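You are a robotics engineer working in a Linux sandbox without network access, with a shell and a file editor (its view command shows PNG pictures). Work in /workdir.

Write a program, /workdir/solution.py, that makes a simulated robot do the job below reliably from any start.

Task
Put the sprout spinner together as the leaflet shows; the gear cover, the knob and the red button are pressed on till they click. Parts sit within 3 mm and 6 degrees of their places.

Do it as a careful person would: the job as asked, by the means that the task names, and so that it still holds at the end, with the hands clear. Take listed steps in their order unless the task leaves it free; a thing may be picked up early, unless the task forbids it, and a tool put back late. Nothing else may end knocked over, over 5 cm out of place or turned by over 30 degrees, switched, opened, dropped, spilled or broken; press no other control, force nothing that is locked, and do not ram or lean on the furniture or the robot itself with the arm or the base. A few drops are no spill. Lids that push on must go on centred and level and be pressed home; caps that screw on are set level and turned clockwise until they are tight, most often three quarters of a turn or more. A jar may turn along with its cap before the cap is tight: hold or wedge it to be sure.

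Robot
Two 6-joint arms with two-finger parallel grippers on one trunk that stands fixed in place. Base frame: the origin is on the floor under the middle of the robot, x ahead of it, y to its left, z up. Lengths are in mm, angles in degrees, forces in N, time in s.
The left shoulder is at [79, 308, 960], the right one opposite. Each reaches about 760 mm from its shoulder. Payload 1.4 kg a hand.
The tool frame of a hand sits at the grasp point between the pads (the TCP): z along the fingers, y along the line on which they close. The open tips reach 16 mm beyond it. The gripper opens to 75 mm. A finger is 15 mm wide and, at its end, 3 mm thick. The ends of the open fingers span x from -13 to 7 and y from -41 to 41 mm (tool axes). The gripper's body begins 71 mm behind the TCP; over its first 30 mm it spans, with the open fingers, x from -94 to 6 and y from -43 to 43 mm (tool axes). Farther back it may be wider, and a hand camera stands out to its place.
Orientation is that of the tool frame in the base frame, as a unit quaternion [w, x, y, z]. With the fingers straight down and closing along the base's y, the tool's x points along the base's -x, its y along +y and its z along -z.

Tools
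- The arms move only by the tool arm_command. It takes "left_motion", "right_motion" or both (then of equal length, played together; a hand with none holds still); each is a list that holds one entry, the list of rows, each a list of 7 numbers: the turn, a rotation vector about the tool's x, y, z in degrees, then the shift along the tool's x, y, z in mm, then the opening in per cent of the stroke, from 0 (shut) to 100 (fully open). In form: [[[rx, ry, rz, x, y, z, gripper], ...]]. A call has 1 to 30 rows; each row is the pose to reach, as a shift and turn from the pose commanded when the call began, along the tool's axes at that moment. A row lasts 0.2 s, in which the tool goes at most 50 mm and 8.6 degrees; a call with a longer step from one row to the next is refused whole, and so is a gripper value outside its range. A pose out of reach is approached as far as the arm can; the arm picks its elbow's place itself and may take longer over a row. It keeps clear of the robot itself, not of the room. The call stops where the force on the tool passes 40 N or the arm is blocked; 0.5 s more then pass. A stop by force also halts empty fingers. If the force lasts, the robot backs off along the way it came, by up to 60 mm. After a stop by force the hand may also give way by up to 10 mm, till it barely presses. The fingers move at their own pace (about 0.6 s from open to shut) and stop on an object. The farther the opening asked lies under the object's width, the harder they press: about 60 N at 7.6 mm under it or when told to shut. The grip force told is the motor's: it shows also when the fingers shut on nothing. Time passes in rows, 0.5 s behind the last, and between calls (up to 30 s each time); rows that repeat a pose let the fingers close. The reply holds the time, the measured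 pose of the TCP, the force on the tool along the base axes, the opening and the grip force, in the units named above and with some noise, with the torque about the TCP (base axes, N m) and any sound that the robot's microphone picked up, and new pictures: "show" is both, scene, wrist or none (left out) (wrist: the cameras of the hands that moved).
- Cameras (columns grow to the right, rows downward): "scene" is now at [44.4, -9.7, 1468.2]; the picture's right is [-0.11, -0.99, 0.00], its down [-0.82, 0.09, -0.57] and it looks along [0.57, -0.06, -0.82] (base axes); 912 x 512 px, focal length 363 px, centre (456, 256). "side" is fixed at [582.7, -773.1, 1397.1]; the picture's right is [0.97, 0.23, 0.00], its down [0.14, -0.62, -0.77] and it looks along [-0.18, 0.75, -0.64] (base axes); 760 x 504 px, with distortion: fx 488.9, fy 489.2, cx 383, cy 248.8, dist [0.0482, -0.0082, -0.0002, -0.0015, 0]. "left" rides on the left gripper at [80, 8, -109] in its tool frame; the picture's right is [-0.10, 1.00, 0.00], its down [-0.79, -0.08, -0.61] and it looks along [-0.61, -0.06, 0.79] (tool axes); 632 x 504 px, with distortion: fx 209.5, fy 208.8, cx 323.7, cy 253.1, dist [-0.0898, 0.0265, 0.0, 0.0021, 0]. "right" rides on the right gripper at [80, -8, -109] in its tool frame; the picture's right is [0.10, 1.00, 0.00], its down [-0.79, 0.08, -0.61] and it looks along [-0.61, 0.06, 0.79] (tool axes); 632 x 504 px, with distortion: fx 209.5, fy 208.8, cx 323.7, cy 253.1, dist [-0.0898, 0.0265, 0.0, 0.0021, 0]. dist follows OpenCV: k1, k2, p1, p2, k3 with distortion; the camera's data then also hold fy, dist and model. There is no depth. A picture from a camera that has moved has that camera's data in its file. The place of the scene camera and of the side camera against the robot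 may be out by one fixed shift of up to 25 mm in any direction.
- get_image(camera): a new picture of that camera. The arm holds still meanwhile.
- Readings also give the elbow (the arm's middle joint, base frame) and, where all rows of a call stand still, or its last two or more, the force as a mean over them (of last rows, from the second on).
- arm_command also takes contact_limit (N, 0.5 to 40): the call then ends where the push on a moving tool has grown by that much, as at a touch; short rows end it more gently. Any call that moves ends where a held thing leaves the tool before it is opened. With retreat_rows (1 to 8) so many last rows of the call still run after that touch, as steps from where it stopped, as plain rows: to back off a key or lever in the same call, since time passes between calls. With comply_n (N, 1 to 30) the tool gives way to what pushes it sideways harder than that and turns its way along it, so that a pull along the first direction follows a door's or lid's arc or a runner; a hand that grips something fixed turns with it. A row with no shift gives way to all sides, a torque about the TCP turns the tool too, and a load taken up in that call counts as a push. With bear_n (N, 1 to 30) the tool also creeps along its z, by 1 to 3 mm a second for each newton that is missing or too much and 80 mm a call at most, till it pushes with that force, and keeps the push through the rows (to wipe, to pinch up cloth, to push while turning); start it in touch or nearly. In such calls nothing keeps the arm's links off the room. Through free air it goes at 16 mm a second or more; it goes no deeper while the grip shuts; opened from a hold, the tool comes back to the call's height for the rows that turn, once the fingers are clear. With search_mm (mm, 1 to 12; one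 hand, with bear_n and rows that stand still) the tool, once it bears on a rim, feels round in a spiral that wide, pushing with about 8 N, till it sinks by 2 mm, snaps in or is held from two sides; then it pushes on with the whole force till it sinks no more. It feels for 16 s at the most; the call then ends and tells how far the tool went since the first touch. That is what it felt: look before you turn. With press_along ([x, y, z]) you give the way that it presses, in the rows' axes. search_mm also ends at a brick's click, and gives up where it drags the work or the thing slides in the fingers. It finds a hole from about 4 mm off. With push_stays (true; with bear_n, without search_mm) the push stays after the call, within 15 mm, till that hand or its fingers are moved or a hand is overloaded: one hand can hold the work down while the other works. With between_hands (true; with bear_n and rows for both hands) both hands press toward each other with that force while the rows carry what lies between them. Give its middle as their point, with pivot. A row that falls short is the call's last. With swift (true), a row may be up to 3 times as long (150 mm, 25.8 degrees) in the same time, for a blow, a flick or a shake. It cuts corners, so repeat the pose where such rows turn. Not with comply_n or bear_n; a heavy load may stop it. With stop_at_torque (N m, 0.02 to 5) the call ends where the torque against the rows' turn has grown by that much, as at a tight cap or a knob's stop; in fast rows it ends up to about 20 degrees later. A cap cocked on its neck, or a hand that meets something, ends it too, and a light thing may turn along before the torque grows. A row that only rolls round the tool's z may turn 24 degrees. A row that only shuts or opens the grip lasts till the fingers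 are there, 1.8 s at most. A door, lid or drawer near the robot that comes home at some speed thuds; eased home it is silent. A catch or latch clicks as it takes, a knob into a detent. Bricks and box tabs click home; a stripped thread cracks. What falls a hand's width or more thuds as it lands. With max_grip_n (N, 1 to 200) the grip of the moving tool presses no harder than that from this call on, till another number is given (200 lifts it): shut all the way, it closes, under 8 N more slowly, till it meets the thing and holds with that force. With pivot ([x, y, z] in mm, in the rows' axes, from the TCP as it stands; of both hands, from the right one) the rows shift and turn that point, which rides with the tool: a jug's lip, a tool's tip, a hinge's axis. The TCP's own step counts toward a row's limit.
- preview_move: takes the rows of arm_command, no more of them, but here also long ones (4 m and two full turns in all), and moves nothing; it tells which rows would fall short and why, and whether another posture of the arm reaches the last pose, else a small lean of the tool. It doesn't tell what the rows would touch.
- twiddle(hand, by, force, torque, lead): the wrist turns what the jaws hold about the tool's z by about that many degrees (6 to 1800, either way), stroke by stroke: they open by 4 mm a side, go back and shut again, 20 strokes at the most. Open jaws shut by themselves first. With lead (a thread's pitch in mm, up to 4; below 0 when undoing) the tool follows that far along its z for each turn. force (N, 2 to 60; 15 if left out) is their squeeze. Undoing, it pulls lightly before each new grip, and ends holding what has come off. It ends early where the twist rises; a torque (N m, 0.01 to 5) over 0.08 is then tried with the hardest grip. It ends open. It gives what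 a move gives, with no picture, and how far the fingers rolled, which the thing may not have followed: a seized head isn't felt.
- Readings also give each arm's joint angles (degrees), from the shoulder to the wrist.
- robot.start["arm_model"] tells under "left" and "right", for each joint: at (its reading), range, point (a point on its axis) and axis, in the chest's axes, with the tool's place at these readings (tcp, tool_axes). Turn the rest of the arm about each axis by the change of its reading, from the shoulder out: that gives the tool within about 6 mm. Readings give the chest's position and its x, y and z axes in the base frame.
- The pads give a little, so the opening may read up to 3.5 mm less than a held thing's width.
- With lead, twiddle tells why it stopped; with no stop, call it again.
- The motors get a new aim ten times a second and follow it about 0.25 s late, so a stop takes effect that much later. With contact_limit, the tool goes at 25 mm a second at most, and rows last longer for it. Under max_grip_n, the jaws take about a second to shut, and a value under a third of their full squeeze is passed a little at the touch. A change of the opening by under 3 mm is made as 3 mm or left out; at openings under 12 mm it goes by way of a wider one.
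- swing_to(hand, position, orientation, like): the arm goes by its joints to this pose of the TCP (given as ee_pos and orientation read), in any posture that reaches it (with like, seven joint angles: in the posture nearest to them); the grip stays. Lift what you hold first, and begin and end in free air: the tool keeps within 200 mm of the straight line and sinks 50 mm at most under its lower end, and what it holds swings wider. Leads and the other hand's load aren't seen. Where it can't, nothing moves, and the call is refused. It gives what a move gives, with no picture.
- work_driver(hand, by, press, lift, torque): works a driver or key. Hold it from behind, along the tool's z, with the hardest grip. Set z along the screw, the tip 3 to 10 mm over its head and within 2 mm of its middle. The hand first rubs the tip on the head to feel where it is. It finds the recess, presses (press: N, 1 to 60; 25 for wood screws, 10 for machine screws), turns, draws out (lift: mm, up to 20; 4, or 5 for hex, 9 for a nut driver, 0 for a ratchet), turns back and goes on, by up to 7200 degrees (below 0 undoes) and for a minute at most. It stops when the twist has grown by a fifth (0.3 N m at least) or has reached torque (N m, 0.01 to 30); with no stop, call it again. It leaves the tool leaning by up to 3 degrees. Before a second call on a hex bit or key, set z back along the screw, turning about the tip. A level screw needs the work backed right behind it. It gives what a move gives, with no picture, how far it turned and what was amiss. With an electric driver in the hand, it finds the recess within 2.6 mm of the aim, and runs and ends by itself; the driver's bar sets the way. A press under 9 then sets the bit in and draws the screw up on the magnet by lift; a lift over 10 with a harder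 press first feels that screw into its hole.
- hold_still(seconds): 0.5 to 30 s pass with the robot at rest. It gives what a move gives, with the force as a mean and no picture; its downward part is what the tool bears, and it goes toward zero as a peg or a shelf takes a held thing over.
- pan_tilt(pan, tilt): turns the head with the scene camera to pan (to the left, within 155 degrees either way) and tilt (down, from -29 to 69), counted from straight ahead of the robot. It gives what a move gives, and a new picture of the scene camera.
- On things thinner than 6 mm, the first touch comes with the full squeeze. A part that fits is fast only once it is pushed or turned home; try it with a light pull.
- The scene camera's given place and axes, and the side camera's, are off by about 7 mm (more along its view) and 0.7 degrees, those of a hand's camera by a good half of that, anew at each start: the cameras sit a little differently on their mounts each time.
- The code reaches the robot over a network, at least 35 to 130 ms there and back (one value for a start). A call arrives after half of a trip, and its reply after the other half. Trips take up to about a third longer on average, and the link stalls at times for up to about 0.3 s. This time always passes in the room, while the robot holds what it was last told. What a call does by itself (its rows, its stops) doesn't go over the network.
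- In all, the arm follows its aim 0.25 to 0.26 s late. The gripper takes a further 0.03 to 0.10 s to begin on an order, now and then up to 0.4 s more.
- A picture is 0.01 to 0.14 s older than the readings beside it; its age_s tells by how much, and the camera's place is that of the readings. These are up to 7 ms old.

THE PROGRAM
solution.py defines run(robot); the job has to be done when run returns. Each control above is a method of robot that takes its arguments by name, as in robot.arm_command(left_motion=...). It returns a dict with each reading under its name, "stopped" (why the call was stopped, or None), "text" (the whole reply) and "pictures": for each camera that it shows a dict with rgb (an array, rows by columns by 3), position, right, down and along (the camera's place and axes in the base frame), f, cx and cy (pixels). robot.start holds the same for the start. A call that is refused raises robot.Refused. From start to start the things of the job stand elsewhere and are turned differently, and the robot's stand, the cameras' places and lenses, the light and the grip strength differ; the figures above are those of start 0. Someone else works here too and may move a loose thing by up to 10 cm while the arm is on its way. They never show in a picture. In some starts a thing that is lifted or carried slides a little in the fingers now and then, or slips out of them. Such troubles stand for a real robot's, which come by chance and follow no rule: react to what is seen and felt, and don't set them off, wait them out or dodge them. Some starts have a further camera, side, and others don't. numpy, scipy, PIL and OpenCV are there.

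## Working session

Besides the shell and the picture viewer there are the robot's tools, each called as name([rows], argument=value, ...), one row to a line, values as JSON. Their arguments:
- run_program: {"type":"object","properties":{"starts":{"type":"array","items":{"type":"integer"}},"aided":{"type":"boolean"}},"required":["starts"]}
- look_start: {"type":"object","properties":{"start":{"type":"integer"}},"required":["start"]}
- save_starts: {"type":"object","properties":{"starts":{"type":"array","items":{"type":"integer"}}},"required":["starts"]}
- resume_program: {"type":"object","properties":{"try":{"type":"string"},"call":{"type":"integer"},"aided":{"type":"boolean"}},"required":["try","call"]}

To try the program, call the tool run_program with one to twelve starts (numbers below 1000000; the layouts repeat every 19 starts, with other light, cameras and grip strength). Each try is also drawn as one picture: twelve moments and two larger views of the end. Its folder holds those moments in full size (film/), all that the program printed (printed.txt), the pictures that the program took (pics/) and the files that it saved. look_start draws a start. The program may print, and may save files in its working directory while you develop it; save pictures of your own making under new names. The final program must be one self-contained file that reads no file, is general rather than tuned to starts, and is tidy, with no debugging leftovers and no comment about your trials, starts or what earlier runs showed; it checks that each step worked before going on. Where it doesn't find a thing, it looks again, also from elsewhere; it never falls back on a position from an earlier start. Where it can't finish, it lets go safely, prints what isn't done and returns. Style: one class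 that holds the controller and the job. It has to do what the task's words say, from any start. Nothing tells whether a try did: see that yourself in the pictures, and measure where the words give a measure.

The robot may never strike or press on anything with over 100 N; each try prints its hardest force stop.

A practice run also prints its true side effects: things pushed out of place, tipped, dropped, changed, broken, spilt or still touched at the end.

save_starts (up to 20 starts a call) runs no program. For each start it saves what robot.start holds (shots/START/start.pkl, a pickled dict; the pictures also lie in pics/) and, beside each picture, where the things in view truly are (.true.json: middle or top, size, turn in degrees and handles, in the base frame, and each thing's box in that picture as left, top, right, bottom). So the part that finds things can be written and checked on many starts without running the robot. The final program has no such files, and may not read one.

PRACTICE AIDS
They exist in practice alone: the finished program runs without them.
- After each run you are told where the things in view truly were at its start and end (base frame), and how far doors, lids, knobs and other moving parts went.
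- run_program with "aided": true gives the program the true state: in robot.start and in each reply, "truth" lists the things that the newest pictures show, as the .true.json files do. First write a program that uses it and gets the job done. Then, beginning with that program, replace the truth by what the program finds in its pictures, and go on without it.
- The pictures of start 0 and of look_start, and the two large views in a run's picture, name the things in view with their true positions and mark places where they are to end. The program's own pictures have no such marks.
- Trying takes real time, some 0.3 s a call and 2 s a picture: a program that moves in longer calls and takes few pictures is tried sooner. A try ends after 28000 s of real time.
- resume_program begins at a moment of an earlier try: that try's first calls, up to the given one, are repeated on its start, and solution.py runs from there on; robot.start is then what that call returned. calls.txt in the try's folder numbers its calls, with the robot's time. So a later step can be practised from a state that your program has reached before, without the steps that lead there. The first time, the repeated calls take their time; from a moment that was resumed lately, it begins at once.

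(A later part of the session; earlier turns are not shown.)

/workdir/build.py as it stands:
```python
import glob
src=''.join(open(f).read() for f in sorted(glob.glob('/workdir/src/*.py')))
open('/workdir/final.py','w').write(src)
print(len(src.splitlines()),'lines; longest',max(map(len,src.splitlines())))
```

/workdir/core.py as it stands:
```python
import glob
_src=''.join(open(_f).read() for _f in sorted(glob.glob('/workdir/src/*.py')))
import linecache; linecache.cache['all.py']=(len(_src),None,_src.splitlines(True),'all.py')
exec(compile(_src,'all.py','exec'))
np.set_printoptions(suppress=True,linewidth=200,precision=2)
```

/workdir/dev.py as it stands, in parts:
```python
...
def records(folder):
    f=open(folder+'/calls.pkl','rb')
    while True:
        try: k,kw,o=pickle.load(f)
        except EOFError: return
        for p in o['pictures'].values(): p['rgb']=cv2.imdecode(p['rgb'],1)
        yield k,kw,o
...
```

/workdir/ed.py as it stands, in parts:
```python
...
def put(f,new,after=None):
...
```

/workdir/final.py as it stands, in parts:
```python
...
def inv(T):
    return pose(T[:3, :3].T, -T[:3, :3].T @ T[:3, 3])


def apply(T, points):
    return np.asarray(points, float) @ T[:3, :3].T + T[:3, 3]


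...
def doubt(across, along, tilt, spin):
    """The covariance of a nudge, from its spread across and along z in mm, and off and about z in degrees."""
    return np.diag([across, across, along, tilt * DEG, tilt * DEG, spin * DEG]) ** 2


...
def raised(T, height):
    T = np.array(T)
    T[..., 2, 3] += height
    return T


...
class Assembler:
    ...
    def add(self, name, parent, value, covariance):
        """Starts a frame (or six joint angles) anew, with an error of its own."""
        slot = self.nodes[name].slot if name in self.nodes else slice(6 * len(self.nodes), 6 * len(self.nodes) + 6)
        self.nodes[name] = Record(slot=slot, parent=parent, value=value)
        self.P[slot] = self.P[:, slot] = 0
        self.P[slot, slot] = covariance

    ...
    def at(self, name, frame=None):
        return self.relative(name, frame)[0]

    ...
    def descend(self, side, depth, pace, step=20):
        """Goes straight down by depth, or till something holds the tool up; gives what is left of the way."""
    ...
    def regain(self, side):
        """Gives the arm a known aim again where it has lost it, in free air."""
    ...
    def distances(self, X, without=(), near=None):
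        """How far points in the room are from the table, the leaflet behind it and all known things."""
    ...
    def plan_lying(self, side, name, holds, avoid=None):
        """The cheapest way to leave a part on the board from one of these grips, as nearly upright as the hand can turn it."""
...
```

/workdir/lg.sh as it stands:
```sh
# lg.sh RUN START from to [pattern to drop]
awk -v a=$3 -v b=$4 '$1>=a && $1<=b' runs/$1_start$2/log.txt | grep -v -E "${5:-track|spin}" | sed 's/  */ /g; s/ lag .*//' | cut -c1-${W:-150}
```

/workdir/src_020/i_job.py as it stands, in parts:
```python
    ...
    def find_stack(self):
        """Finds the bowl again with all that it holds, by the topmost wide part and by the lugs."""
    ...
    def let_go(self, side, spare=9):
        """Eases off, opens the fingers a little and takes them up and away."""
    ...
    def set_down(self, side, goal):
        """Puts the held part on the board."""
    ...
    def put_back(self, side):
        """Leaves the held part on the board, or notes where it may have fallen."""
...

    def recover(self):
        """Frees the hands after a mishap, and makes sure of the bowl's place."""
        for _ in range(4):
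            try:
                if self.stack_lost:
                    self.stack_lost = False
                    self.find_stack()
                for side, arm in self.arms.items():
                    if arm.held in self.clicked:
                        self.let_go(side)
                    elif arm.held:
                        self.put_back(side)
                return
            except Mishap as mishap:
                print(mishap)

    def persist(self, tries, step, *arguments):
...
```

```bash
cd /workdir && python - <<'E'
from ed import *
put('i_job.py','''    def put_back(self, side, anyhow=False):
        """Leaves the held part on the board, or else right under the hand, and notes where it may have fallen."""
        arm = self.arms[side]
        name, hold = arm.held, np.array([arm.hold])
        hold["tool"] = self.at(side, name)
        if arm.width > arm.gripped / 2 - 1:
            plan = None if anyhow else self.plan_lying(side, name, hold)
            if plan:
                return self.set_down(side, plan.goal)
            self.regain(side)
            self.descend(side, self.at(name, "board")[2, 3] + 30, 4, 8)
        self.let_go(side, 16)
        T = self.at(name)
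        fall = next(d for d in range(0, 900, 3) if self.distances(apply(raised(T, -d), self.parts[name].cloud), (name,)).min() < 1)
        self.add(name, "board", inv(self.at("board")) @ raised(T, -fall), doubt(5, 5, 5, 5))
''')
put('i_job.py','''    def recover(self):
        """Frees the hands after a mishap, and makes sure of the bowl's place."""
        for attempt in range(6):
            try:
                if self.stack_lost:
                    self.stack_lost = False
                    self.find_stack()
                for side, arm in self.arms.items():
                    if arm.held in self.clicked:
                        self.let_go(side)
                    elif arm.held:
                        self.put_back(side, anyhow=attempt > 2)
                return
            except Mishap as mishap:
                print(mishap)
''')
E
grep -n "left the tool" src/*.py; python build.py; bash smoke.sh
```

```text
src/f_motion.py:41:                if "left the tool" in str(self.reply["stopped"]):
2001 lines; longest 137
ended 15 swing_to
 12    spin bowl [-90 -86 -82  86] [0.15 0.14 0.13 0.12] (530.8 -27.9 754.4 y-90.1 t0.4)
 12 IDENT bowl 0.65 (531.5 -27.6 753.6 y-89.6 t0.1) 2.1s
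 12 IDENT crank 0.43 (337.9 -342.8 753.4 y-4.2 t0.0) 0.2s
```

run_program(starts=[40,24,26,29,30,33,34,55,56,44,65,32], aided=true)

```text
start 40: the program ran to its end; ended at 1208 s after 434 calls; force stops 0; side effects: none; picture: runs/021_start40/film.png
truly, at the start (base frame, mm): spinner bowl middle [524.0, -30.0, 799.0], turned -90.0 degrees; spinner basket middle [544.0, 160.0, 783.0], turned -90.0 degrees; drive plate middle [525.0, 348.0, 765.0], turned -128.0 degrees; spinner lid middle [529.0, -265.0, 763.0], turned -90.0 degrees; small gear middle [358.0, 123.0, 766.0], turned -57.0 degrees; large gear middle [403.0, -244.0, 771.0], turned -14.0 degrees; spinner crank middle [354.0, -347.0, 767.0], turned 171.0 degrees; gear cover middle [388.0, -27.0, 763.0], turned 9.0 degrees; crank knob middle [480.0, -407.0, 769.0], turned 13.0 degrees; brake button middle [390.0, 300.0, 763.0], turned -23.0 degrees; spinner board middle [474.0, -30.0, 755.0], turned -90.0 degrees; checked napkin middle [520.0, -542.0, 761.0], its own corners [[527.0, -497.0, 741.0], [417.0, -520.0, 742.0], [545.0, -550.0, 780.0], [609.0, -596.0, 741.0]], 27% lying open
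truly, at the end (base frame, mm): spinner bowl middle [396.0, -47.0, 799.0], turned -75.0 degrees; spinner basket middle [397.0, -47.0, 790.0], turned 87.0 degrees; drive plate middle [397.0, -47.0, 820.0], turned 125.0 degrees; spinner lid middle [396.0, -47.0, 839.0], turned -75.0 degrees; small gear middle [396.0, -47.0, 833.0], turned -52.0 degrees; large gear middle [404.0, -78.0, 851.0], turned 10.0 degrees; spinner crank middle [400.0, -56.0, 866.0], turned 100.0 degrees; gear cover middle [401.0, -68.0, 844.0], turned -75.0 degrees; crank knob middle [396.0, -32.0, 876.0], turned 115.0 degrees; brake button middle [384.0, -1.0, 844.0], turned -9.0 degrees; door lever middle [189.0, 622.0, 1021.0], turned to -0.0 degrees (shut 0.0, open 40.0); checked napkin middle [520.0, -542.0, 761.0], its own corners [[527.0, -497.0, 741.0], [417.0, -520.0, 742.0], [545.0, -550.0, 780.0], [609.0, -596.0, 741.0]], 27% lying open
truly, parts that move: door lever turns from 0 (shut) to 40 (open) degrees: -0 at the start, -0 to -0 on the way, -0 at the end
160 the small gear is no longer where it was
175 the small gear is not in the hand as it should be
406 the button does not go onto its seat
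placed 9 calls 434

start 24: the program ran to its end; ended at 1055 s after 380 calls; force stops 0; side effects: none; picture: runs/021_start24/film.png
truly, at the start (base frame, mm): spinner bowl middle [571.0, -46.0, 799.0], turned -90.0 degrees; spinner basket middle [590.0, 144.0, 783.0], turned -90.0 degrees; drive plate middle [524.0, 312.0, 765.0], turned -89.0 degrees; spinner lid middle [594.0, -311.0, 763.0], turned 90.0 degrees; small gear middle [514.0, -176.0, 766.0], turned 34.0 degrees; large gear middle [463.0, -265.0, 771.0], turned 47.0 degrees; spinner crank middle [403.0, -354.0, 767.0], turned -152.0 degrees; gear cover middle [399.0, -9.0, 763.0], turned -30.0 degrees; crank knob middle [470.0, -395.0, 769.0], turned 132.0 degrees; brake button middle [400.0, 262.0, 763.0], turned 45.0 degrees; door lever middle [239.0, 622.0, 1021.0], turned to -0.0 degrees (shut 0.0, open 40.0); spinner board middle [521.0, -46.0, 755.0], turned -90.0 degrees; door middle [-50.0, 622.0, 999.0], turned to 0.0 degrees (shut 0.0, open 100.0)
truly, at the end (base frame, mm): spinner bowl middle [441.0, -13.0, 799.0], turned -89.0 degrees; spinner basket middle [441.0, -13.0, 790.0], turned 168.0 degrees; drive plate middle [440.0, -13.0, 820.0], turned 88.0 degrees; spinner lid middle [441.0, -13.0, 839.0], turned -89.0 degrees; small gear middle [441.0, -13.0, 833.0], turned 85.0 degrees; large gear middle [442.0, -45.0, 851.0], turned 179.0 degrees; spinner crank middle [442.0, -24.0, 866.0], turned 89.0 degrees; gear cover middle [441.0, -35.0, 844.0], turned -89.0 degrees; crank knob middle [443.0, 1.0, 876.0], turned -159.0 degrees; brake button middle [441.0, 34.0, 844.0], turned -149.0 degrees; door lever middle [239.0, 622.0, 1021.0], turned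 to -0.0 degrees (shut 0.0, open 40.0); checked napkin middle [570.0, -542.0, 761.0], its own corners [[577.0, -497.0, 741.0], [467.0, -520.0, 742.0], [595.0, -550.0, 780.0], [659.0, -596.0, 741.0]], 27% lying open
truly, parts that move: door lever turns from 0 (shut) to 40 (open) degrees: -0 at the start, -0 to -0 on the way, -0 at the end; door turns from 0 (shut) to 100 (open) degrees: 0 at the start, 0 to 0 on the way, 0 at the end
placed 9 calls 380

start 26: the program ran to its end; ended at 1162 s after 426 calls; force stops 0; side effects: none; picture: runs/021_start26/film.png
truly, at the start (base frame, mm): spinner bowl middle [574.0, 20.0, 799.0], turned -90.0 degrees; spinner basket middle [570.0, 208.0, 783.0], turned -6.0 degrees; drive plate middle [478.0, 383.0, 765.0], turned 23.0 degrees; spinner lid middle [579.0, -215.0, 763.0], turned -90.0 degrees; small gear middle [376.0, -219.0, 766.0], turned 60.0 degrees; large gear middle [439.0, -180.0, 771.0], turned -90.0 degrees; spinner crank middle [464.0, -256.0, 767.0], turned 60.0 degrees; gear cover middle [414.0, 8.0, 763.0], turned 12.0 degrees; crank knob middle [479.0, -319.0, 769.0], turned 94.0 degrees; brake button middle [604.0, 385.0, 763.0], turned 179.0 degrees; spinner board middle [524.0, 20.0, 755.0], turned -90.0 degrees; checked napkin middle [570.0, -492.0, 761.0], its own corners [[577.0, -447.0, 741.0], [467.0, -470.0, 742.0], [595.0, -500.0, 780.0], [659.0, -546.0, 741.0]], 27% lying open
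truly, at the end (base frame, mm): spinner bowl middle [443.0, -13.0, 799.0], turned -47.0 degrees; spinner basket middle [443.0, -14.0, 790.0], turned -15.0 degrees; drive plate middle [444.0, -14.0, 820.0], turned -136.0 degrees; spinner lid middle [444.0, -14.0, 839.0], turned -47.0 degrees; small gear middle [444.0, -14.0, 833.0], turned 127.0 degrees; large gear middle [466.0, -37.0, 851.0], turned -138.0 degrees; spinner crank middle [452.0, -21.0, 866.0], turned 131.0 degrees; gear cover middle [459.0, -30.0, 844.0], turned -46.0 degrees; crank knob middle [436.0, -2.0, 876.0], turned 166.0 degrees; brake button middle [412.0, 20.0, 844.0], turned 158.0 degrees; door lever middle [239.0, 672.0, 1021.0], turned to -0.0 degrees (shut 0.0, open 40.0); checked napkin middle [570.0, -492.0, 761.0], its own corners [[577.0, -447.0, 741.0], [467.0, -470.0, 742.0], [595.0, -500.0, 780.0], [659.0, -546.0, 741.0]], 27% lying open
truly, parts that move: door lever turns from 0 (shut) to 40 (open) degrees: -0 at the start, -0 to -0 on the way, -0 at the end
164 the bowl is no longer where it was
placed 9 calls 426

start 29: the program ran to its end; ended at 3087 s after 1223 calls; force stops 0; side effects: none; picture: runs/021_start29/film.png
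truly, at the start (base frame, mm): spinner bowl middle [572.0, 27.0, 799.0], turned -80.0 degrees; spinner basket middle [644.0, 210.0, 783.0], turned -90.0 degrees; drive plate middle [475.0, 343.0, 765.0], turned 13.0 degrees; spinner lid middle [629.0, -215.0, 763.0], turned -90.0 degrees; small gear middle [447.0, -100.0, 766.0], turned -14.0 degrees; large gear middle [486.0, -250.0, 771.0], turned -60.0 degrees; spinner crank middle [556.0, -356.0, 767.0], turned -9.0 degrees; gear cover middle [470.0, 206.0, 763.0], turned 85.0 degrees; crank knob middle [464.0, -371.0, 769.0], turned -2.0 degrees; brake button middle [660.0, 387.0, 763.0], turned 44.0 degrees; door lever middle [289.0, 672.0, 1021.0], turned to -0.0 degrees (shut 0.0, open 40.0); door middle [0.0, 672.0, 999.0], turned to 0.0 degrees (shut 0.0, open 100.0); spinner board middle [574.0, 20.0, 755.0], turned -90.0 degrees
truly, at the end (base frame, mm): spinner bowl middle [492.0, -6.0, 799.0], turned -47.0 degrees; spinner basket middle [492.0, -6.0, 790.0], turned 179.0 degrees; drive plate middle [492.0, -5.0, 820.0], turned 43.0 degrees; spinner lid middle [491.0, -5.0, 839.0], turned -47.0 degrees; small gear middle [492.0, -5.0, 833.0], turned -43.0 degrees; large gear middle [513.0, -28.0, 851.0], turned -117.0 degrees; spinner crank middle [556.0, -356.0, 767.0], turned -9.0 degrees; gear cover middle [488.0, 208.0, 763.0], turned 33.0 degrees; crank knob middle [464.0, -371.0, 769.0], turned -2.0 degrees; brake button middle [660.0, 387.0, 763.0], turned 44.0 degrees; door lever middle [289.0, 672.0, 1021.0], turned to -0.0 degrees (shut 0.0, open 40.0); checked napkin middle [620.0, -492.0, 761.0], its own corners [[627.0, -447.0, 741.0], [517.0, -470.0, 742.0], [645.0, -500.0, 780.0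], [709.0, -546.0, 741.0]], 27% lying open
truly, parts that move: door lever turns from 0 (shut) to 40 (open) degrees: -0 at the start, -0 to -0 on the way, -0 at the end; door turns from 0 (shut) to 100 (open) degrees: 0 at the start, 0 to 0 on the way, 0 at the end
352 the gear cover does not go onto its seat
432 the gear cover does not go onto its seat
531 the gear cover does not go onto its seat
616 the gear cover does not go onto its seat
693 the gear cover does not go onto its seat
766 the gear cover does not go onto its seat
844 the gear cover does not go onto its seat
932 the gear cover does not go onto its seat
1031 the gear cover does not go onto its seat
1114 the gear cover does not go onto its seat
1213 the gear cover does not go onto its seat
1223 not done: the gear cover is not on its seat
placed 5 calls 1223

start 30: the program ran to its end; ended at 3172 s after 1245 calls; force stops 0; side effects: gear cover is still touched; picture: runs/021_start30/film.png
truly, at the start (base frame, mm): spinner bowl middle [624.0, 20.0, 799.0], turned -90.0 degrees; spinner basket middle [602.0, 205.0, 783.0], turned 10.0 degrees; drive plate middle [527.0, 386.0, 765.0], turned -49.0 degrees; spinner lid middle [629.0, -215.0, 763.0], turned -90.0 degrees; small gear middle [459.0, -20.0, 766.0], turned -116.0 degrees; large gear middle [508.0, -182.0, 771.0], turned -134.0 degrees; spinner crank middle [477.0, -243.0, 767.0], turned -5.0 degrees; gear cover middle [467.0, 86.0, 763.0], turned -18.0 degrees; crank knob middle [461.0, -414.0, 753.0], turned -58.0 degrees; brake button middle [657.0, 331.0, 763.0], turned 45.0 degrees; spinner board middle [574.0, 20.0, 755.0], turned -90.0 degrees
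truly, at the end (base frame, mm): spinner bowl middle [493.0, -3.0, 799.0], turned -45.0 degrees; spinner basket middle [493.0, -4.0, 790.0], turned -53.0 degrees; drive plate middle [493.0, -3.0, 820.0], turned -133.0 degrees; spinner lid middle [493.0, -3.0, 839.0], turned -45.0 degrees; small gear middle [493.0, -3.0, 833.0], turned -42.0 degrees; large gear middle [515.0, -25.0, 851.0], turned -130.0 degrees; spinner crank middle [477.0, -243.0, 767.0], turned -5.0 degrees; gear cover middle [505.0, -16.0, 868.0], turned -46.0 degrees; crank knob middle [461.0, -414.0, 753.0], turned -58.0 degrees; brake button middle [657.0, 330.0, 763.0], turned 45.0 degrees; spinner board middle [574.0, 19.0, 755.0], turned -90.0 degrees; spinner leaflet middle [844.0, 6.0, 873.0], turned -92.0 degrees; checked napkin middle [620.0, -492.0, 761.0], its own corners [[627.0, -447.0, 741.0], [517.0, -470.0, 742.0], [645.0, -500.0, 780.0], [709.0, -546.0, 741.0]], 27% lying open; sprouter leaflet middle [621.0, 119.0, 529.0], turned -90.0 degrees
truly, parts that move: door lever turns from 0 (shut) to 40 (open) degrees: -0 at the start, -0 to -0 on the way, -0 at the end
321 the gear cover does not go onto its seat
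399 the gear cover does not go onto its seat
480 the gear cover does not go onto its seat
560 the gear cover does not go onto its seat
633 the gear cover does not go onto its seat
721 the gear cover does not go onto its seat
800 the gear cover does not go onto its seat
879 the gear cover does not go onto its seat
967 the gear cover does not go onto its seat
1056 the gear cover does not go onto its seat
1157 the gear cover does not go onto its seat
1245 the gear cover does not go onto its seat
placed 5 calls 1245

start 33: the program ran to its end; ended at 960 s after 359 calls; force stops 0; side effects: none; picture: runs/021_start33/film.png
truly, at the start (base frame, mm): spinner bowl middle [521.0, 64.0, 799.0], turned -90.0 degrees; spinner basket middle [542.0, 254.0, 783.0], turned -90.0 degrees; drive plate middle [394.0, 424.0, 765.0], turned -7.0 degrees; spinner lid middle [525.0, -171.0, 763.0], turned -90.0 degrees; small gear middle [333.0, -186.0, 766.0], turned 136.0 degrees; large gear middle [512.0, -322.0, 771.0], turned 87.0 degrees; spinner crank middle [417.0, -214.0, 767.0], turned -96.0 degrees; gear cover middle [378.0, 221.0, 763.0], turned -50.0 degrees; crank knob middle [425.0, -291.0, 769.0], turned 3.0 degrees; brake button middle [557.0, 344.0, 763.0], turned -47.0 degrees; door lever middle [189.0, 722.0, 1021.0], turned to -0.0 degrees (shut 0.0, open 40.0); spinner board middle [471.0, 64.0, 755.0], turned -90.0 degrees; checked napkin middle [520.0, -442.0, 761.0], its own corners [[527.0, -397.0, 741.0], [417.0, -420.0, 742.0], [545.0, -450.0, 780.0], [609.0, -496.0, 741.0]], 27% lying open
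truly, at the end (base frame, mm): spinner bowl middle [449.0, -2.0, 799.0], turned -45.0 degrees; spinner basket middle [449.0, -2.0, 790.0], turned -62.0 degrees; drive plate middle [449.0, -2.0, 820.0], turned 136.0 degrees; spinner lid middle [449.0, -2.0, 839.0], turned -45.0 degrees; small gear middle [449.0, -2.0, 833.0], turned 48.0 degrees; large gear middle [471.0, -25.0, 851.0], turned 41.0 degrees; spinner crank middle [456.0, -9.0, 866.0], turned 131.0 degrees; gear cover middle [464.0, -17.0, 844.0], turned -44.0 degrees; crank knob middle [440.0, 9.0, 876.0], turned 75.0 degrees; brake button middle [416.0, 32.0, 844.0], turned -15.0 degrees; checked napkin middle [520.0, -442.0, 761.0], its own corners [[527.0, -397.0, 741.0], [417.0, -420.0, 742.0], [545.0, -450.0, 780.0], [609.0, -496.0, 741.0]], 27% lying open; door lever middle [189.0, 722.0, 1021.0], turned to -0.0 degrees (shut 0.0, open 40.0)
truly, parts that move: door lever turns from 0 (shut) to 40 (open) degrees: -0 at the start, -0 to -0 on the way, -0 at the end
placed 9 calls 359

start 34: the program ran to its end; ended at 833 s after 245 calls; force stops 0; side effects: none; picture: runs/021_start34/film.png
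truly, at the start (base frame, mm): spinner bowl middle [524.0, 20.0, 799.0], turned -90.0 degrees; spinner basket middle [544.0, 210.0, 783.0], turned -90.0 degrees; drive plate middle [470.0, 435.0, 762.0], turned 97.0 degrees; spinner lid middle [521.0, -273.0, 763.0], turned 99.0 degrees; small gear middle [352.0, 136.0, 766.0], turned -46.0 degrees; large gear middle [383.0, -439.0, 755.0], turned -94.0 degrees; spinner crank middle [389.0, -271.0, 767.0], turned -90.0 degrees; gear cover middle [379.0, 33.0, 763.0], turned -142.0 degrees; crank knob middle [365.0, -359.0, 769.0], turned 134.0 degrees; brake button middle [362.0, 330.0, 763.0], turned 55.0 degrees; door lever middle [189.0, 672.0, 1021.0], turned to -0.0 degrees (shut 0.0, open 40.0); spinner board middle [474.0, 20.0, 755.0], turned -90.0 degrees; door middle [-100.0, 672.0, 999.0], turned to 0.0 degrees (shut 0.0, open 100.0)
truly, at the end (base frame, mm): spinner bowl middle [419.0, -24.0, 799.0], turned -89.0 degrees; spinner basket middle [419.0, -24.0, 790.0], turned -149.0 degrees; drive plate middle [420.0, -25.0, 820.0], turned 0.0 degrees; spinner lid middle [419.0, -23.0, 839.0], turned -89.0 degrees; small gear middle [352.0, 136.0, 766.0], turned -46.0 degrees; large gear middle [383.0, -439.0, 755.0], turned -94.0 degrees; spinner crank middle [389.0, -271.0, 767.0], turned -90.0 degrees; gear cover middle [388.0, 223.0, 763.0], turned 90.0 degrees; crank knob middle [365.0, -359.0, 769.0], turned 134.0 degrees; brake button middle [362.0, 330.0, 763.0], turned 55.0 degrees; spinner board middle [474.0, 20.0, 755.0], turned -90.0 degrees; spinner leaflet middle [742.0, 36.0, 873.0], turned -91.0 degrees; checked napkin middle [520.0, -492.0, 761.0], its own corners [[527.0, -447.0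, 741.0], [417.0, -470.0, 742.0], [545.0, -500.0, 780.0], [609.0, -546.0, 741.0]], 27% lying open
truly, parts that move: door lever turns from 0 (shut) to 40 (open) degrees: -0 at the start, -0 to -0 on the way, -0 at the end; door turns from 0 (shut) to 100 (open) degrees: 0 at the start, 0 to 0 on the way, 0 at the end
179 the small gear is no longer where it was
185 the small gear is no longer where it was
191 the small gear is no longer where it was
197 the small gear is no longer where it was
203 the small gear is no longer where it was
209 the small gear is no longer where it was
215 the small gear is no longer where it was
221 the small gear is no longer where it was
227 the small gear is no longer where it was
233 the small gear is no longer where it was
239 the small gear is no longer where it was
245 the small gear is no longer where it was
placed 3 calls 245

start 55: the program ran to its end; ended at 1322 s after 485 calls; force stops 0; side effects: none; picture: runs/021_start55/film.png
truly, at the start (base frame, mm): spinner bowl middle [624.0, 20.0, 799.0], turned -90.0 degrees; spinner basket middle [644.0, 210.0, 783.0], turned -90.0 degrees; drive plate middle [494.0, 429.0, 763.0], turned -178.0 degrees; spinner lid middle [629.0, -215.0, 763.0], turned -90.0 degrees; small gear middle [484.0, -78.0, 766.0], turned 155.0 degrees; large gear middle [484.0, -230.0, 771.0], turned 9.0 degrees; spinner crank middle [516.0, -411.0, 749.0], turned -11.0 degrees; gear cover middle [474.0, 128.0, 763.0], turned -145.0 degrees; crank knob middle [521.0, -314.0, 769.0], turned 9.0 degrees; brake button middle [658.0, 378.0, 763.0], turned -22.0 degrees; door lever middle [289.0, 672.0, 1021.0], turned to -0.0 degrees (shut 0.0, open 40.0); door middle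 [0.0, 672.0, 999.0], turned to 0.0 degrees (shut 0.0, open 100.0); spinner board middle [574.0, 20.0, 755.0], turned -90.0 degrees
truly, at the end (base frame, mm): spinner bowl middle [484.0, 1.0, 799.0], turned -74.0 degrees; spinner basket middle [485.0, 0.0, 790.0], turned -163.0 degrees; drive plate middle [485.0, 1.0, 820.0], turned 103.0 degrees; spinner lid middle [484.0, 1.0, 839.0], turned -74.0 degrees; small gear middle [485.0, 1.0, 833.0], turned 108.0 degrees; large gear middle [493.0, -30.0, 851.0], turned -78.0 degrees; spinner crank middle [488.0, -9.0, 866.0], turned 103.0 degrees; gear cover middle [490.0, -20.0, 844.0], turned -75.0 degrees; crank knob middle [482.0, 14.0, 876.0], turned 79.0 degrees; brake button middle [472.0, 46.0, 844.0], turned -66.0 degrees; door lever middle [289.0, 672.0, 1021.0], turned to -0.0 degrees (shut 0.0, open 40.0); checked napkin middle [618.0, -492.0, 759.0], its own corners [[625.0, -446.0, 746.0], [516.0, -473.0, 743.0], [643.0, -499.0, 779.0], [710.0, -546.0, 741.0]], 27% lying open
truly, parts that move: door lever turns from 0 (shut) to 40 (open) degrees: -0 at the start, -0 to -0 on the way, -0 at the end; door turns from 0 (shut) to 100 (open) degrees: 0 at the start, 0 to 0 on the way, 0 at the end
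321 the fingers did not close on the crank
335 the fingers did not close on the crank
350 the fingers did not close on the crank
placed 9 calls 485

start 56: the program ran to its end; ended at 1221 s after 447 calls; force stops 0; side effects: none; picture: runs/021_start56/film.png
truly, at the start (base frame, mm): spinner bowl middle [526.0, 49.0, 799.0], turned -90.0 degrees; spinner basket middle [545.0, 240.0, 783.0], turned -90.0 degrees; drive plate middle [447.0, 443.0, 765.0], turned 10.0 degrees; spinner lid middle [532.0, -186.0, 763.0], turned -90.0 degrees; small gear middle [329.0, 172.0, 766.0], turned -21.0 degrees; large gear middle [363.0, -192.0, 771.0], turned 179.0 degrees; spinner crank middle [502.0, -321.0, 767.0], turned 177.0 degrees; gear cover middle [379.0, 258.0, 763.0], turned 19.0 degrees; crank knob middle [389.0, -367.0, 751.0], turned -177.0 degrees; brake button middle [452.0, 336.0, 763.0], turned 97.0 degrees; spinner board middle [476.0, 49.0, 755.0], turned -90.0 degrees; checked napkin middle [520.0, -442.0, 761.0], its own corners [[527.0, -397.0, 741.0], [417.0, -420.0, 742.0], [545.0, -450.0, 780.0], [609.0, -496.0, 741.0]], 27% lying open
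truly, at the end (base frame, mm): spinner bowl middle [445.0, -5.0, 799.0], turned -73.0 degrees; spinner basket middle [445.0, -5.0, 790.0], turned -90.0 degrees; drive plate middle [446.0, -5.0, 820.0], turned -165.0 degrees; spinner lid middle [445.0, -4.0, 839.0], turned -73.0 degrees; small gear middle [445.0, -5.0, 833.0], turned 10.0 degrees; large gear middle [455.0, -35.0, 851.0], turned -77.0 degrees; spinner crank middle [449.0, -14.0, 866.0], turned 104.0 degrees; gear cover middle [451.0, -25.0, 844.0], turned -72.0 degrees; crank knob middle [443.0, 9.0, 876.0], turned 58.0 degrees; brake button middle [431.0, 40.0, 844.0], turned -62.0 degrees; checked napkin middle [520.0, -442.0, 761.0], its own corners [[527.0, -397.0, 741.0], [417.0, -420.0, 742.0], [545.0, -450.0, 780.0], [609.0, -496.0, 741.0]], 27% lying open
truly, parts that move: door lever turns from 0 (shut) to 40 (open) degrees: -0 at the start, -0 to -0 on the way, -0 at the end
109 the bowl is no longer where it was
147 the bowl is no longer where it was
391 the button is not in the hand as it should be
420 the button is not in the hand as it should be
placed 9 calls 447

start 44: the program ran to its end; ended at 2006 s after 719 calls; force stops 0; side effects: none; picture: runs/021_start44/film.png
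truly, at the start (base frame, mm): spinner bowl middle [574.0, -30.0, 799.0], turned -90.0 degrees; spinner basket middle [608.0, 153.0, 783.0], turned 95.0 degrees; drive plate middle [544.0, 394.0, 760.0], turned 56.0 degrees; spinner lid middle [579.0, -265.0, 763.0], turned -90.0 degrees; small gear middle [419.0, 98.0, 766.0], turned -156.0 degrees; large gear middle [439.0, -230.0, 771.0], turned -90.0 degrees; spinner crank middle [439.0, -321.0, 767.0], turned -90.0 degrees; gear cover middle [442.0, -75.0, 763.0], turned -6.0 degrees; crank knob middle [508.0, -417.0, 769.0], turned 138.0 degrees; brake button middle [654.0, 254.0, 763.0], turned 5.0 degrees; door lever middle [239.0, 622.0, 1021.0], turned to -0.0 degrees (shut 0.0, open 40.0); door middle [-50.0, 622.0, 999.0], turned to 0.0 degrees (shut 0.0, open 100.0); checked napkin middle [570.0, -542.0, 761.0], its own corners [[577.0, -497.0, 741.0], [467.0, -520.0, 742.0], [595.0, -550.0, 780.0], [659.0, -596.0, 741.0]], 27% lying open
truly, at the end (base frame, mm): spinner bowl middle [498.0, -21.0, 799.0], turned -152.0 degrees; spinner basket middle [498.0, -21.0, 790.0], turned -26.0 degrees; drive plate middle [498.0, -21.0, 820.0], turned -104.0 degrees; spinner lid middle [498.0, -21.0, 839.0], turned -153.0 degrees; small gear middle [498.0, -21.0, 834.0], turned -98.0 degrees; large gear middle [470.0, -35.0, 851.0], turned -65.0 degrees; spinner crank middle [490.0, -26.0, 866.0], turned 25.0 degrees; gear cover middle [478.0, -31.0, 844.0], turned -153.0 degrees; crank knob middle [512.0, -15.0, 876.0], turned -155.0 degrees; brake button middle [437.0, 208.0, 763.0], turned -48.0 degrees; door lever middle [239.0, 622.0, 1021.0], turned to -0.0 degrees (shut 0.0, open 40.0); checked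 napkin middle [570.0, -542.0, 761.0], its own corners [[577.0, -497.0, 741.0], [467.0, -520.0, 742.0], [595.0, -550.0, 780.0], [659.0, -596.0, 741.0]], 27% lying open
truly, parts that move: door lever turns from 0 (shut) to 40 (open) degrees: -0 at the start, -0 to -0 on the way, -0 at the end; door turns from 0 (shut) to 100 (open) degrees: 0 at the start, 0 to 0 on the way, 0 at the end
184 the left hand has met something
201 the small gear is not in the hand as it should be
219 the bowl is no longer where it was
234 the bowl is not to be seen
256 the bowl is no longer where it was
299 the small gear is not in the hand as it should be
719 not done: the button is not on its seat
placed 8 calls 719

start 65: the program ran to its end; ended at 1295 s after 506 calls; force stops 0; side effects: none; picture: runs/021_start65/film.png
truly, at the start (base frame, mm): spinner bowl middle [624.0, 20.0, 799.0], turned -90.0 degrees; spinner basket middle [644.0, 210.0, 783.0], turned -90.0 degrees; drive plate middle [517.0, 399.0, 765.0], turned -132.0 degrees; spinner lid middle [627.0, -236.0, 763.0], turned 179.0 degrees; small gear middle [478.0, -51.0, 766.0], turned -109.0 degrees; large gear middle [446.0, -389.0, 767.0], turned 111.0 degrees; spinner crank middle [489.0, -271.0, 767.0], turned -90.0 degrees; gear cover middle [483.0, 120.0, 763.0], turned 110.0 degrees; crank knob middle [564.0, -342.0, 769.0], turned -113.0 degrees; brake button middle [678.0, 335.0, 763.0], turned -136.0 degrees; door lever middle [289.0, 672.0, 1021.0], turned to -0.0 degrees (shut 0.0, open 40.0); door middle [0.0, 672.0, 999.0], turned to 0.0 degrees (shut 0.0, open 100.0); spinner board middle [574.0, 20.0, 755.0], turned -90.0 degrees
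truly, at the end (base frame, mm): spinner bowl middle [483.0, -2.0, 799.0], turned -45.0 degrees; spinner basket middle [484.0, -2.0, 790.0], turned -163.0 degrees; drive plate middle [484.0, -1.0, 820.0], turned 141.0 degrees; spinner lid middle [484.0, -2.0, 839.0], turned -45.0 degrees; small gear middle [484.0, -1.0, 833.0], turned -32.0 degrees; large gear middle [507.0, -25.0, 851.0], turned -137.0 degrees; spinner crank middle [492.0, -9.0, 866.0], turned 133.0 degrees; gear cover middle [499.0, -17.0, 844.0], turned -45.0 degrees; crank knob middle [475.0, 9.0, 876.0], turned -28.0 degrees; brake button middle [451.0, 31.0, 844.0], turned -167.0 degrees; door lever middle [289.0, 672.0, 1021.0], turned to -0.0 degrees (shut 0.0, open 40.0); checked napkin middle [620.0, -492.0, 761.0], its own corners [[627.0, -447.0, 741.0], [517.0, -470.0, 742.0], [645.0, -500.0, 780.0], [709.0, -546.0, 741.0]], 27% lying open
truly, parts that move: door lever turns from 0 (shut) to 40 (open) degrees: -0 at the start, -0 to -0 on the way, -0 at the end; door turns from 0 (shut) to 100 (open) degrees: 0 at the start, 0 to 0 on the way, 0 at the end
placed 9 calls 506

start 32: the program ran to its end; ended at 2751 s after 1055 calls; force stops 0; side effects: none; picture: runs/021_start32/film.png
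truly, at the start (base frame, mm): spinner bowl middle [624.0, 20.0, 799.0], turned -90.0 degrees; spinner basket middle [644.0, 210.0, 783.0], turned -90.0 degrees; drive plate middle [531.0, 406.0, 765.0], turned -7.0 degrees; spinner lid middle [629.0, -215.0, 763.0], turned -90.0 degrees; small gear middle [439.0, -398.0, 750.0], turned -149.0 degrees; large gear middle [457.0, -185.0, 771.0], turned 19.0 degrees; spinner crank middle [472.0, -272.0, 767.0], turned 25.0 degrees; gear cover middle [478.0, -36.0, 763.0], turned -14.0 degrees; crank knob middle [531.0, -347.0, 769.0], turned 51.0 degrees; brake button middle [695.0, 308.0, 763.0], turned 82.0 degrees; door lever middle [289.0, 672.0, 1021.0], turned to -0.0 degrees (shut 0.0, open 40.0); door middle [0.0, 672.0, 999.0], turned to 0.0 degrees (shut 0.0, open 100.0); spinner board middle [574.0, 20.0, 755.0], turned -90.0 degrees
truly, at the end (base frame, mm): spinner bowl middle [486.0, -10.0, 799.0], turned -32.0 degrees; spinner basket middle [486.0, -10.0, 790.0], turned 164.0 degrees; drive plate middle [486.0, -10.0, 820.0], turned -124.0 degrees; spinner lid middle [486.0, -10.0, 839.0], turned -32.0 degrees; small gear middle [485.0, -10.0, 833.0], turned 143.0 degrees; large gear middle [513.0, -28.0, 851.0], turned -33.0 degrees; spinner crank middle [495.0, -16.0, 866.0], turned 147.0 degrees; gear cover middle [504.0, -22.0, 844.0], turned -32.0 degrees; crank knob middle [474.0, -3.0, 876.0], turned 105.0 degrees; brake button middle [446.0, 15.0, 844.0], turned 68.0 degrees; door lever middle [289.0, 672.0, 1021.0], turned to -0.0 degrees (shut 0.0, open 40.0); checked napkin middle [620.0, -492.0, 761.0], its own corners [[627.0, -447.0, 741.0], [517.0, -470.0, 742.0], [645.0, -500.0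, 780.0], [709.0, -546.0, 741.0]], 27% lying open
truly, parts that move: door lever turns from 0 (shut) to 40 (open) degrees: -0 at the start, -0 to -0 on the way, -0 at the end; door turns from 0 (shut) to 100 (open) degrees: 0 at the start, 0 to 0 on the way, 0 at the end
302 the gear cover does not go onto its seat
382 the gear cover does not go onto its seat
470 the gear cover does not go onto its seat
550 the gear cover does not go onto its seat
636 the gear cover does not go onto its seat
735 the gear cover does not go onto its seat
803 the gear cover does not go onto its seat
880 the gear cover does not go onto its seat
1023 the fingers met something on their way to the button
placed 9 calls 1055
```

```bash
cd /workdir; W=170 bash lg.sh 021 29 270 352 'track|spin|allow|load|settle' | head -90
```

```text
270 glide -15.6 went -14.5 over 1.1 F [-1.1 0.9 1.2] 
271 glide -1.1 went -1.5 over 0.7 F [-0.4 0.8 0.3] 
271 descend left -1.2
272 grip 0 w 56.7 f 56.9
273 glide 21.1 went 14.0 over -7.0 F [-0.7 -0.1 -1.7] 
273 INSERT gear cover
281 glide -7.1 went -2.7 over 4.4 F [ 0.6 -0.5 0.1] (1.5 0.3 17.4 y-0.1 t0.5)
282 glide -4.6 went -4.5 over 4.5 F [-0.5 1.3 1.1] (2.1 -1.4 12.9 y-0.2 t0.5)
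283 glide -4.5 went -5.5 over 3.5 F [-0.8 1.5 -0.6] (0.9 -1.2 7.4 y-0.2 t0.5)
284 glide -5.0 went -1.5 over 7.1 F [ 2. -0.3 1.9] (3.3 -0.7 6.0 y-0.2 t1.1)
286 press 6 [] over 7.2 (3.5 -1.2 5.9 y-0.1 t1.2)
288 stir [-1.5 3.6 -5.8] 2.5 over 2.2 (1.2 -0.6 0.7 y0.2 t0.7)
289 glide -5.0 went -1.6 over 5.5 F [ 0.1 -0.3 1.3] (2.4 -0.8 -0.9 y0.2 t0.8)
290 glide -3.5 went -0.1 over 8.9 F [ 1. -0.2 2.4] (2.8 -0.4 -1.0 y0.1 t1.0)
292 press 8 [] over 8.6 (2.9 0.1 -1.2 y-0.2 t1.0)
293 press 14 [] over 8.4 (2.8 0.2 -1.4 y-0.1 t0.7)
294 press 20 [] over 9.1 (3.5 -1.4 -0.7 y-0.2 t1.1)
295 press 27 [] over 9.4 (3.2 1.1 -0.4 y-0.1 t0.9)
295 WORK gear cover 0 False 15 h -0.4
296 glide 39.8 went 28.4 over -2.0 F [ 0.6 0.4 -1.6] (1.4 -1.1 27.9 y-0.2 t0.1)
316 glide -9.5 went -8.5 over 1.0 F [-1.6 0.3 0.1] (0.0 -1.5 14.0 y-0.3 t0.5)
317 glide -5.0 went -6.2 over -0.2 F [ 0.4 -0.8 0.4] (-0.5 -1.9 7.8 y-0.2 t0.4)
318 glide -5.0 went -2.0 over 2.8 F [ 0.6 0.1 -0.4] (0.3 -1.6 5.8 y-0.2 t0.5)
319 glide -5.0 went -5.4 over 2.4 F [-1.3 0.9 -0.1] (1.6 -1.1 0.4 y-0.2 t0.6)
320 glide -5.0 went -1.7 over 5.7 F [ 0.4 -1.3 2.4] (2.5 -0.9 -1.3 y-0.1 t0.8)
321 glide -3.3 went -0.3 over 8.7 F [0.2 0.2 3.8] (2.7 -1.4 -1.6 y-0.2 t0.8)
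323 press 8 [] over 8.8 (3.1 0.3 -1.0 y0.3 t1.0)
324 press 14 [] over 8.8 (3.4 0.3 -1.0 y0.4 t1.3)
325 press 20 [] over 8.7 (3.4 1.1 -1.1 y0.4 t1.0)
326 press 27 [] over 8.9 (3.5 -0.3 -0.8 y0.4 t1.5)
326 WORK gear cover 1 False 11 h -0.8
327 glide 39.8 went 24.7 over -6.1 F [ 0.3 0.1 -0.6] (-0.7 0.6 23.6 y0.4 t0.5)
340 glide -7.0 went -2.7 over 4.3 F [ 0.2 -1.7 0.1] (0.2 0.1 17.3 y0.2 t0.3)
341 glide -4.7 went -5.0 over 4.0 F [ 0. -0.6 0.3] (-0.0 -0.5 12.3 y0.2 t0.3)
342 glide -5.0 went -4.6 over 4.4 F [ 0.6 -0.6 0.4] (0.2 -1.2 7.8 y0.1 t0.4)
343 glide -4.6 went -2.1 over 6.9 F [0.2 0.5 0.8] (2.1 -0.9 5.7 y0.1 t0.6)
344 glide -3.0 went -4.4 over 5.5 F [-0.2 -0.2 0.6] (1.1 -0.5 1.3 y0.2 t0.4)
345 glide -3.5 went -2.6 over 6.4 F [-0.6 0. 1.1] (2.1 -0.6 -1.4 y0.1 t0.5)
346 glide -3.0 went -0.2 over 9.2 F [ 0.4 -1.1 2.2] (2.8 -0.2 -1.5 y0.1 t0.7)
348 press 8 [] over 9.1 (3.1 -0.3 -1.2 y0.6 t0.9)
349 press 14 [] over 9.2 (3.1 -0.7 -1.1 y0.7 t1.3)
350 press 20 [] over 9.3 (3.5 -1.1 -1.0 y0.8 t0.8)
351 press 27 [] over 9.7 (3.0 -1.1 -0.6 y0.7 t1.3)
351 WORK gear cover 2 False 12 h -0.6
352 glide 40.3 went 27.5 over -3.1 F [ 0.1 0. -1.2] (0.2 -1.4 26.7 y0.6 t0.5)
352 >>> the gear cover does not go onto its seat
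352 LYING gear cover left cost 1.1 pitch 30/30 yaw -45/-57 w 58.0 to (479.7 211.4 759.6 y-57.0 t0.0) 0.2s
```

```bash
cd /workdir && for s in 40 24 26 33 55 56 44 65 32 29 30; do echo "== $s: $(grep -E 'PLAN gear cover' runs/021_start$s/log.txt | tail -1 | cut -c1-130)"; awk '/FIT gear cover/{f=1} /FIT crank/{f=0} f' runs/021_start$s/log.txt | grep -E "press (8|14|20|27)" | grep -E "gear cover|press 27" | sed 's/  */ /g' | tail -3; done; python - <<'E'
from dev import *
for k,(c,kw,o) in enumerate(records('runs/021_start29')):
    if k in (291,322,347):
        for t in o.get('truth') or []:
            if t['name'] in ('gear cover','spinner lid'): print(k,{a:b for a,b in t.items() if a!='box'})
    if 290<=k<=295 and 'left_ee_pos' in o: print(k,o['left_ee_pos'],o['left_wrist_force'],o['left_torque'],o['left_gripper_width'],len(kw['left_motion'][0]),np.round(np.array(kw['left_motion'][0])[11],1) if len(kw['left_motion'][0])>11 else '')
    if k>350: break
E
```

```text
== 40: 246 PLAN gear cover left cost 0.1 pitch 20/20 yaw -30/-77 w 58.0 to (406.0 -65.7 835.6 y-77.1 t0.1) 0.1s
272 press 20 ['gear cover'] over 8.0 (2.1 -0.8 -2.4 y0.5 t0.7)
== 24: 240 PLAN gear cover left cost 0.3 pitch 20/20 yaw -15/-90 w 58.0 to (427.9 -37.4 840.9 y-89.9 t0.0) 0.1s
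269 press 27 ['gear cover'] over 7.9 (1.5 -0.0 -1.9 y0.4 t0.3)
== 26: 289 PLAN gear cover left cost 0.1 pitch 20/20 yaw -90/-47 w 58.0 to (452.9 -27.6 837.4 y-46.9 t0.1) 0.1s
312 press 20 ['gear cover'] over 7.2 (2.1 -0.7 -2.7 y0.2 t0.6)
== 33: 220 PLAN gear cover left cost 0.1 pitch 20/20 yaw -49/-45 w 58.0 to (458.0 -14.4 839.9 y-44.7 t0.2) 0.1s
243 press 27 ['gear cover'] over 7.6 (2.3 1.1 -1.9 y0.0 t0.6)
== 55: 274 PLAN gear cover left cost 1.4 pitch 30/30 yaw -90/-76 w 58.0 to (487.3 -22.7 838.2 y-75.6 t0.3) 0.1s
304 press 27 ['gear cover'] over 7.7 (4.0 0.5 -1.9 y0.2 t1.3)
== 56: 266 PLAN gear cover left cost 0.1 pitch 20/20 yaw 19/-73 w 58.0 to (439.5 -26.9 840.2 y-73.0 t0.1) 0.1s
296 press 27 ['gear cover'] over 7.5 (2.0 -0.7 -2.5 y0.2 t0.8)
== 44: 399 PLAN gear cover right cost 1.1 pitch 30/30 yaw 75/28 w 58.0 to (481.7 -31.1 837.9 y-152.5 t0.1) 0.2s
431 press 27 ['gear cover'] over 8.0 (-3.3 0.2 -1.7 y0.6 t0.9)
== 65: 304 PLAN gear cover left cost 1.1 pitch 30/30 yaw -90/-46 w 58.0 to (500.1 -17.6 835.6 y-46.0 t0.1) 0.1s
338 press 27 [] over 9.4 (4.5 -0.0 -0.5 y0.1 t1.5)
361 press 27 [] over 8.4 (3.9 0.8 -1.3 y0.5 t1.3)
381 press 20 ['gear cover'] over 7.4 (3.9 0.0 -2.5 y0.5 t1.1)
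== 32: 890 PLAN gear cover left cost 1.1 pitch 30/30 yaw -56/-32 w 58.0 to (504.3 -14.4 836.9 y-32.4 t0.4) 0.1s
860 press 27 [] over 8.8 (3.8 0.2 -0.9 y0.6 t0.9)
879 press 27 [] over 9.4 (3.9 0.7 -0.8 y0.3 t1.0)
912 press 20 ['gear cover'] over 7.5 (3.0 -0.7 -1.9 y0.3 t1.0)
== 29: 1123 PLAN gear cover left cost 1.1 pitch 30/30 yaw -57/-46 w 58.0 to (499.4 -18.8 840.0 y-46.3 t0.1) 0.1s
1170 press 27 [] over 9.3 (4.3 0.1 -0.5 y0.5 t1.1)
1197 press 27 [] over 8.7 (4.1 0.0 -1.0 y0.4 t1.1)
1212 press 27 [] over 9.0 (3.5 -0.0 -1.1 y0.5 t1.1)
== 30: 1166 PLAN gear cover left cost 1.1 pitch 30/30 yaw -8/-46 w 58.0 to (497.4 -18.2 838.3 y-45.8 t0.2) 0.1s
1201 press 27 [] over 8.6 (3.5 -0.7 -0.8 y0.8 t1.2)
1225 press 27 [] over 9.1 (3.7 -0.5 -0.3 y-0.2 t1.2)
1244 press 27 [] over 7.5 (3.1 -0.3 -0.8 y-0.0 t0.9)
290 [507.8, -30.3, 873.7] [1.0, -0.2, 2.4] [0.03, 0.08, 0.03] 56.7 6 
291 {'name': 'spinner lid', 'centre': [496.0, -4.0, 839.0], 'size': [192.0, 150.0, 15.0], 'yaw': -46.0, 'tilt': 0, 'foot_top_z': [832.0, 847.0]}
291 {'name': 'gear cover', 'centre': [511.0, -20.0, 845.0], 'size': [80.0, 58.0, 15.0], 'yaw': -46.0, 'tilt': 0, 'foot_top_z': [837.0, 853.0]}
292 [508.0, -30.0, 873.5] [-2.2, 1.0, 1.6] [0.09, 0.06, 0.0] 56.7 19 [ 1.3  9.5 -1.  54.2 -6.5 17.9  0. ]
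293 [508.1, -29.9, 873.2] [-3.3, 2.4, 1.0] [0.01, 0.0, 0.02] 56.7 19 [  2.3  16.7  -1.7  94.8 -11.9  26.    0. ]
294 [507.3, -31.4, 874.0] [0.0, 1.0, 1.0] [0.05, 0.0, -0.02] 56.7 19 [  2.7  19.7  -2.  111.4 -14.2  28.3   0. ]
295 [509.1, -29.4, 874.2] [4.8, -3.4, 2.9] [0.09, 0.06, -0.03] 56.7 19 [  2.8  20.3  -2.1 114.7 -14.7  28.3   0. ]
322 {'name': 'spinner lid', 'centre': [495.0, -4.0, 839.0], 'size': [192.0, 150.0, 15.0], 'yaw': -46.0, 'tilt': 0, 'foot_top_z': [832.0, 847.0]}
322 {'name': 'gear cover', 'centre': [511.0, -20.0, 845.0], 'size': [80.0, 58.0, 15.0], 'yaw': -46.0, 'tilt': 0, 'foot_top_z': [837.0, 852.0]}
347 {'name': 'spinner lid', 'centre': [495.0, -3.0, 839.0], 'size': [192.0, 150.0, 15.0], 'yaw': -46.0, 'tilt': 0, 'foot_top_z': [832.0, 847.0]}
347 {'name': 'gear cover', 'centre': [511.0, -20.0, 845.0], 'size': [80.0, 58.0, 15.0], 'yaw': -46.0, 'tilt': 0, 'foot_top_z': [837.0, 853.0]}
```

```bash
cd /workdir && W=190 bash lg.sh 021 34 166 191 'spin|allow|board|bowl|lid|basket|plate' | head -40; python pv.py 021 34 small_gear 174 175 176 177 178 179 184 185 m=3 size=250
```

```text
168 track right gear cover OK q0.59 c0.71 s1 d[ 0.1 0.4 -1. -0.3 -0.4 -0.6]
170 grip 14.0 w 13.8 f 0.0
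172 track right gear cover OK q0.67 c0.96 s2 d[2.4 0.1 4.6 0.2 0.2 0.5]
172 TRUE {'name': 'large gear', 'centre': [383.0, -439.0, 755.0], 'size': [47.0, 48.0, 30.0], 'yaw': -94.0, 'tilt': 0, 'foot_top_z': [740.0, 770.0]}
172 FIT small gear
174 track left gear cover OK q0.76 c0.99 s1 d[ 0.2 -0.1 1.2 0.1 -0.3 0.1]
175 track left gear cover OK q0.60 c0.99 s2 d[ 0.8 -0.9 0.1 0.2 0. -0.1]
175 IDENT small gear 0.57 (353.6 133.7 756.6 y-8.9 t0.1) 0.8s
176 track left gear cover OK q0.54 c1.00 s2 d[ 0.6 -0. -0.7 -0.1 -0.2 0. ]
176 track left small gear OK q0.32 c0.95 s0 d[ 0. 0.1 -0. -0.3 -0.3 0.1]
177 track left gear cover OK q0.59 c0.99 s1 d[-0.6 -0.2 -0.6 -0.2 -0.1 0. ]
177 track left small gear OK q0.33 c0.99 s2 d[-0.1 -0.5 0.1 -0.5 -0. 0.2]
177 square small gear [-36. 72. 36. 0.] [0.26 0.25 0.22 0.19] (353.7 133.7 756.7 y-45.1 t0.1)
177 PLAN small gear left cost 0.2 pitch 20/20 yaw -117/15 w 22.8 to (419.8 -27.3 825.2 y86.7 t0.1) 0.4s
177 TAKE small gear
179 track left gear cover OK q0.62 c1.00 s7 d[ 0. -1.8 1.7 -0. -0.1 0.2]
179 track left small gear NO q0.39 c0.50 s2 d[-0.3 -0.6 2.3 0.2 0.2 0.6] | q0.40 c0.48 s6 d[-0.6 -0.4 3.2 -0.5 -0.5 0.4]
179 >>> the small gear is no longer where it was
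179 FIT small gear
180 track left gear cover OK q0.73 c0.99 s2 d[-0.5 0.3 0.5 0.1 -0.1 -0. ]
181 track left gear cover OK q0.62 c0.99 s1 d[ 0.6 -0.6 -0.2 0.1 0. -0.1]
181 IDENT small gear 0.56 (353.8 133.5 756.9 y-9.6 t0.1) 0.8s
182 track left gear cover OK q0.59 c1.00 s1 d[ 0.4 -0. -0.3 -0.1 -0. -0.1]
182 track left small gear OK q0.33 c0.96 s0 d[-0.1 0.1 -0. -0.1 0. -0.1]
183 track left gear cover OK q0.59 c0.99 s1 d[-0.7 -0.2 -0.5 -0. 0. 0. ]
183 track left small gear OK q0.35 c0.99 s3 d[ 0. -0.4 0.1 -0.7 -0.2 -0. ]
183 square small gear [-36. 36. 72. 0.] [0.29 0.26 0.24 0.22] (353.8 133.5 757.0 y-45.7 t0.2)
183 PLAN small gear left cost 0.2 pitch 20/20 yaw -118/15 w 22.8 to (420.0 -27.4 825.6 y86.6 t0.1) 0.3s
183 TAKE small gear
185 track left gear cover OK q0.62 c1.00 s4 d[-0.1 -1.4 1.4 -0.1 -0.1 0.2]
185 track left small gear NO q0.35 c0.40 s3 d[-0.4 -0.4 1.9 0.3 0.8 0.6] | q0.37 c0.40 s9 d[-0.7 -0.1 2.9 -0.4 1. -0.7]
185 >>> the small gear is no longer where it was
185 FIT small gear
186 track left gear cover OK q0.73 c0.99 s3 d[-0.7 0.6 0.5 0.1 -0. 0. ]
187 track left gear cover OK q0.66 c0.99 s1 d[ 0.5 -0.1 0.2 0.1 -0.1 -0. ]
187 IDENT small gear 0.55 (353.3 134.0 757.3 y-10.1 t0.0) 0.7s
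188 track left gear cover OK q0.58 c1.00 s1 d[ 0.4 -0.1 -0.4 -0.1 0.1 -0. ]
188 track left small gear OK q0.32 c0.95 s1 d[ 0.2 -0.1 0.1 -0.2 -0.2 -0.1]
189 track left gear cover OK q0.55 c1.00 s1 d[-0.7 0.2 -0.5 -0. 0. 0.2]
189 track left small gear OK q0.33 c0.98 s2 d[-0.2 -0.3 0.1 -0.4 -0.2 0.2]
```

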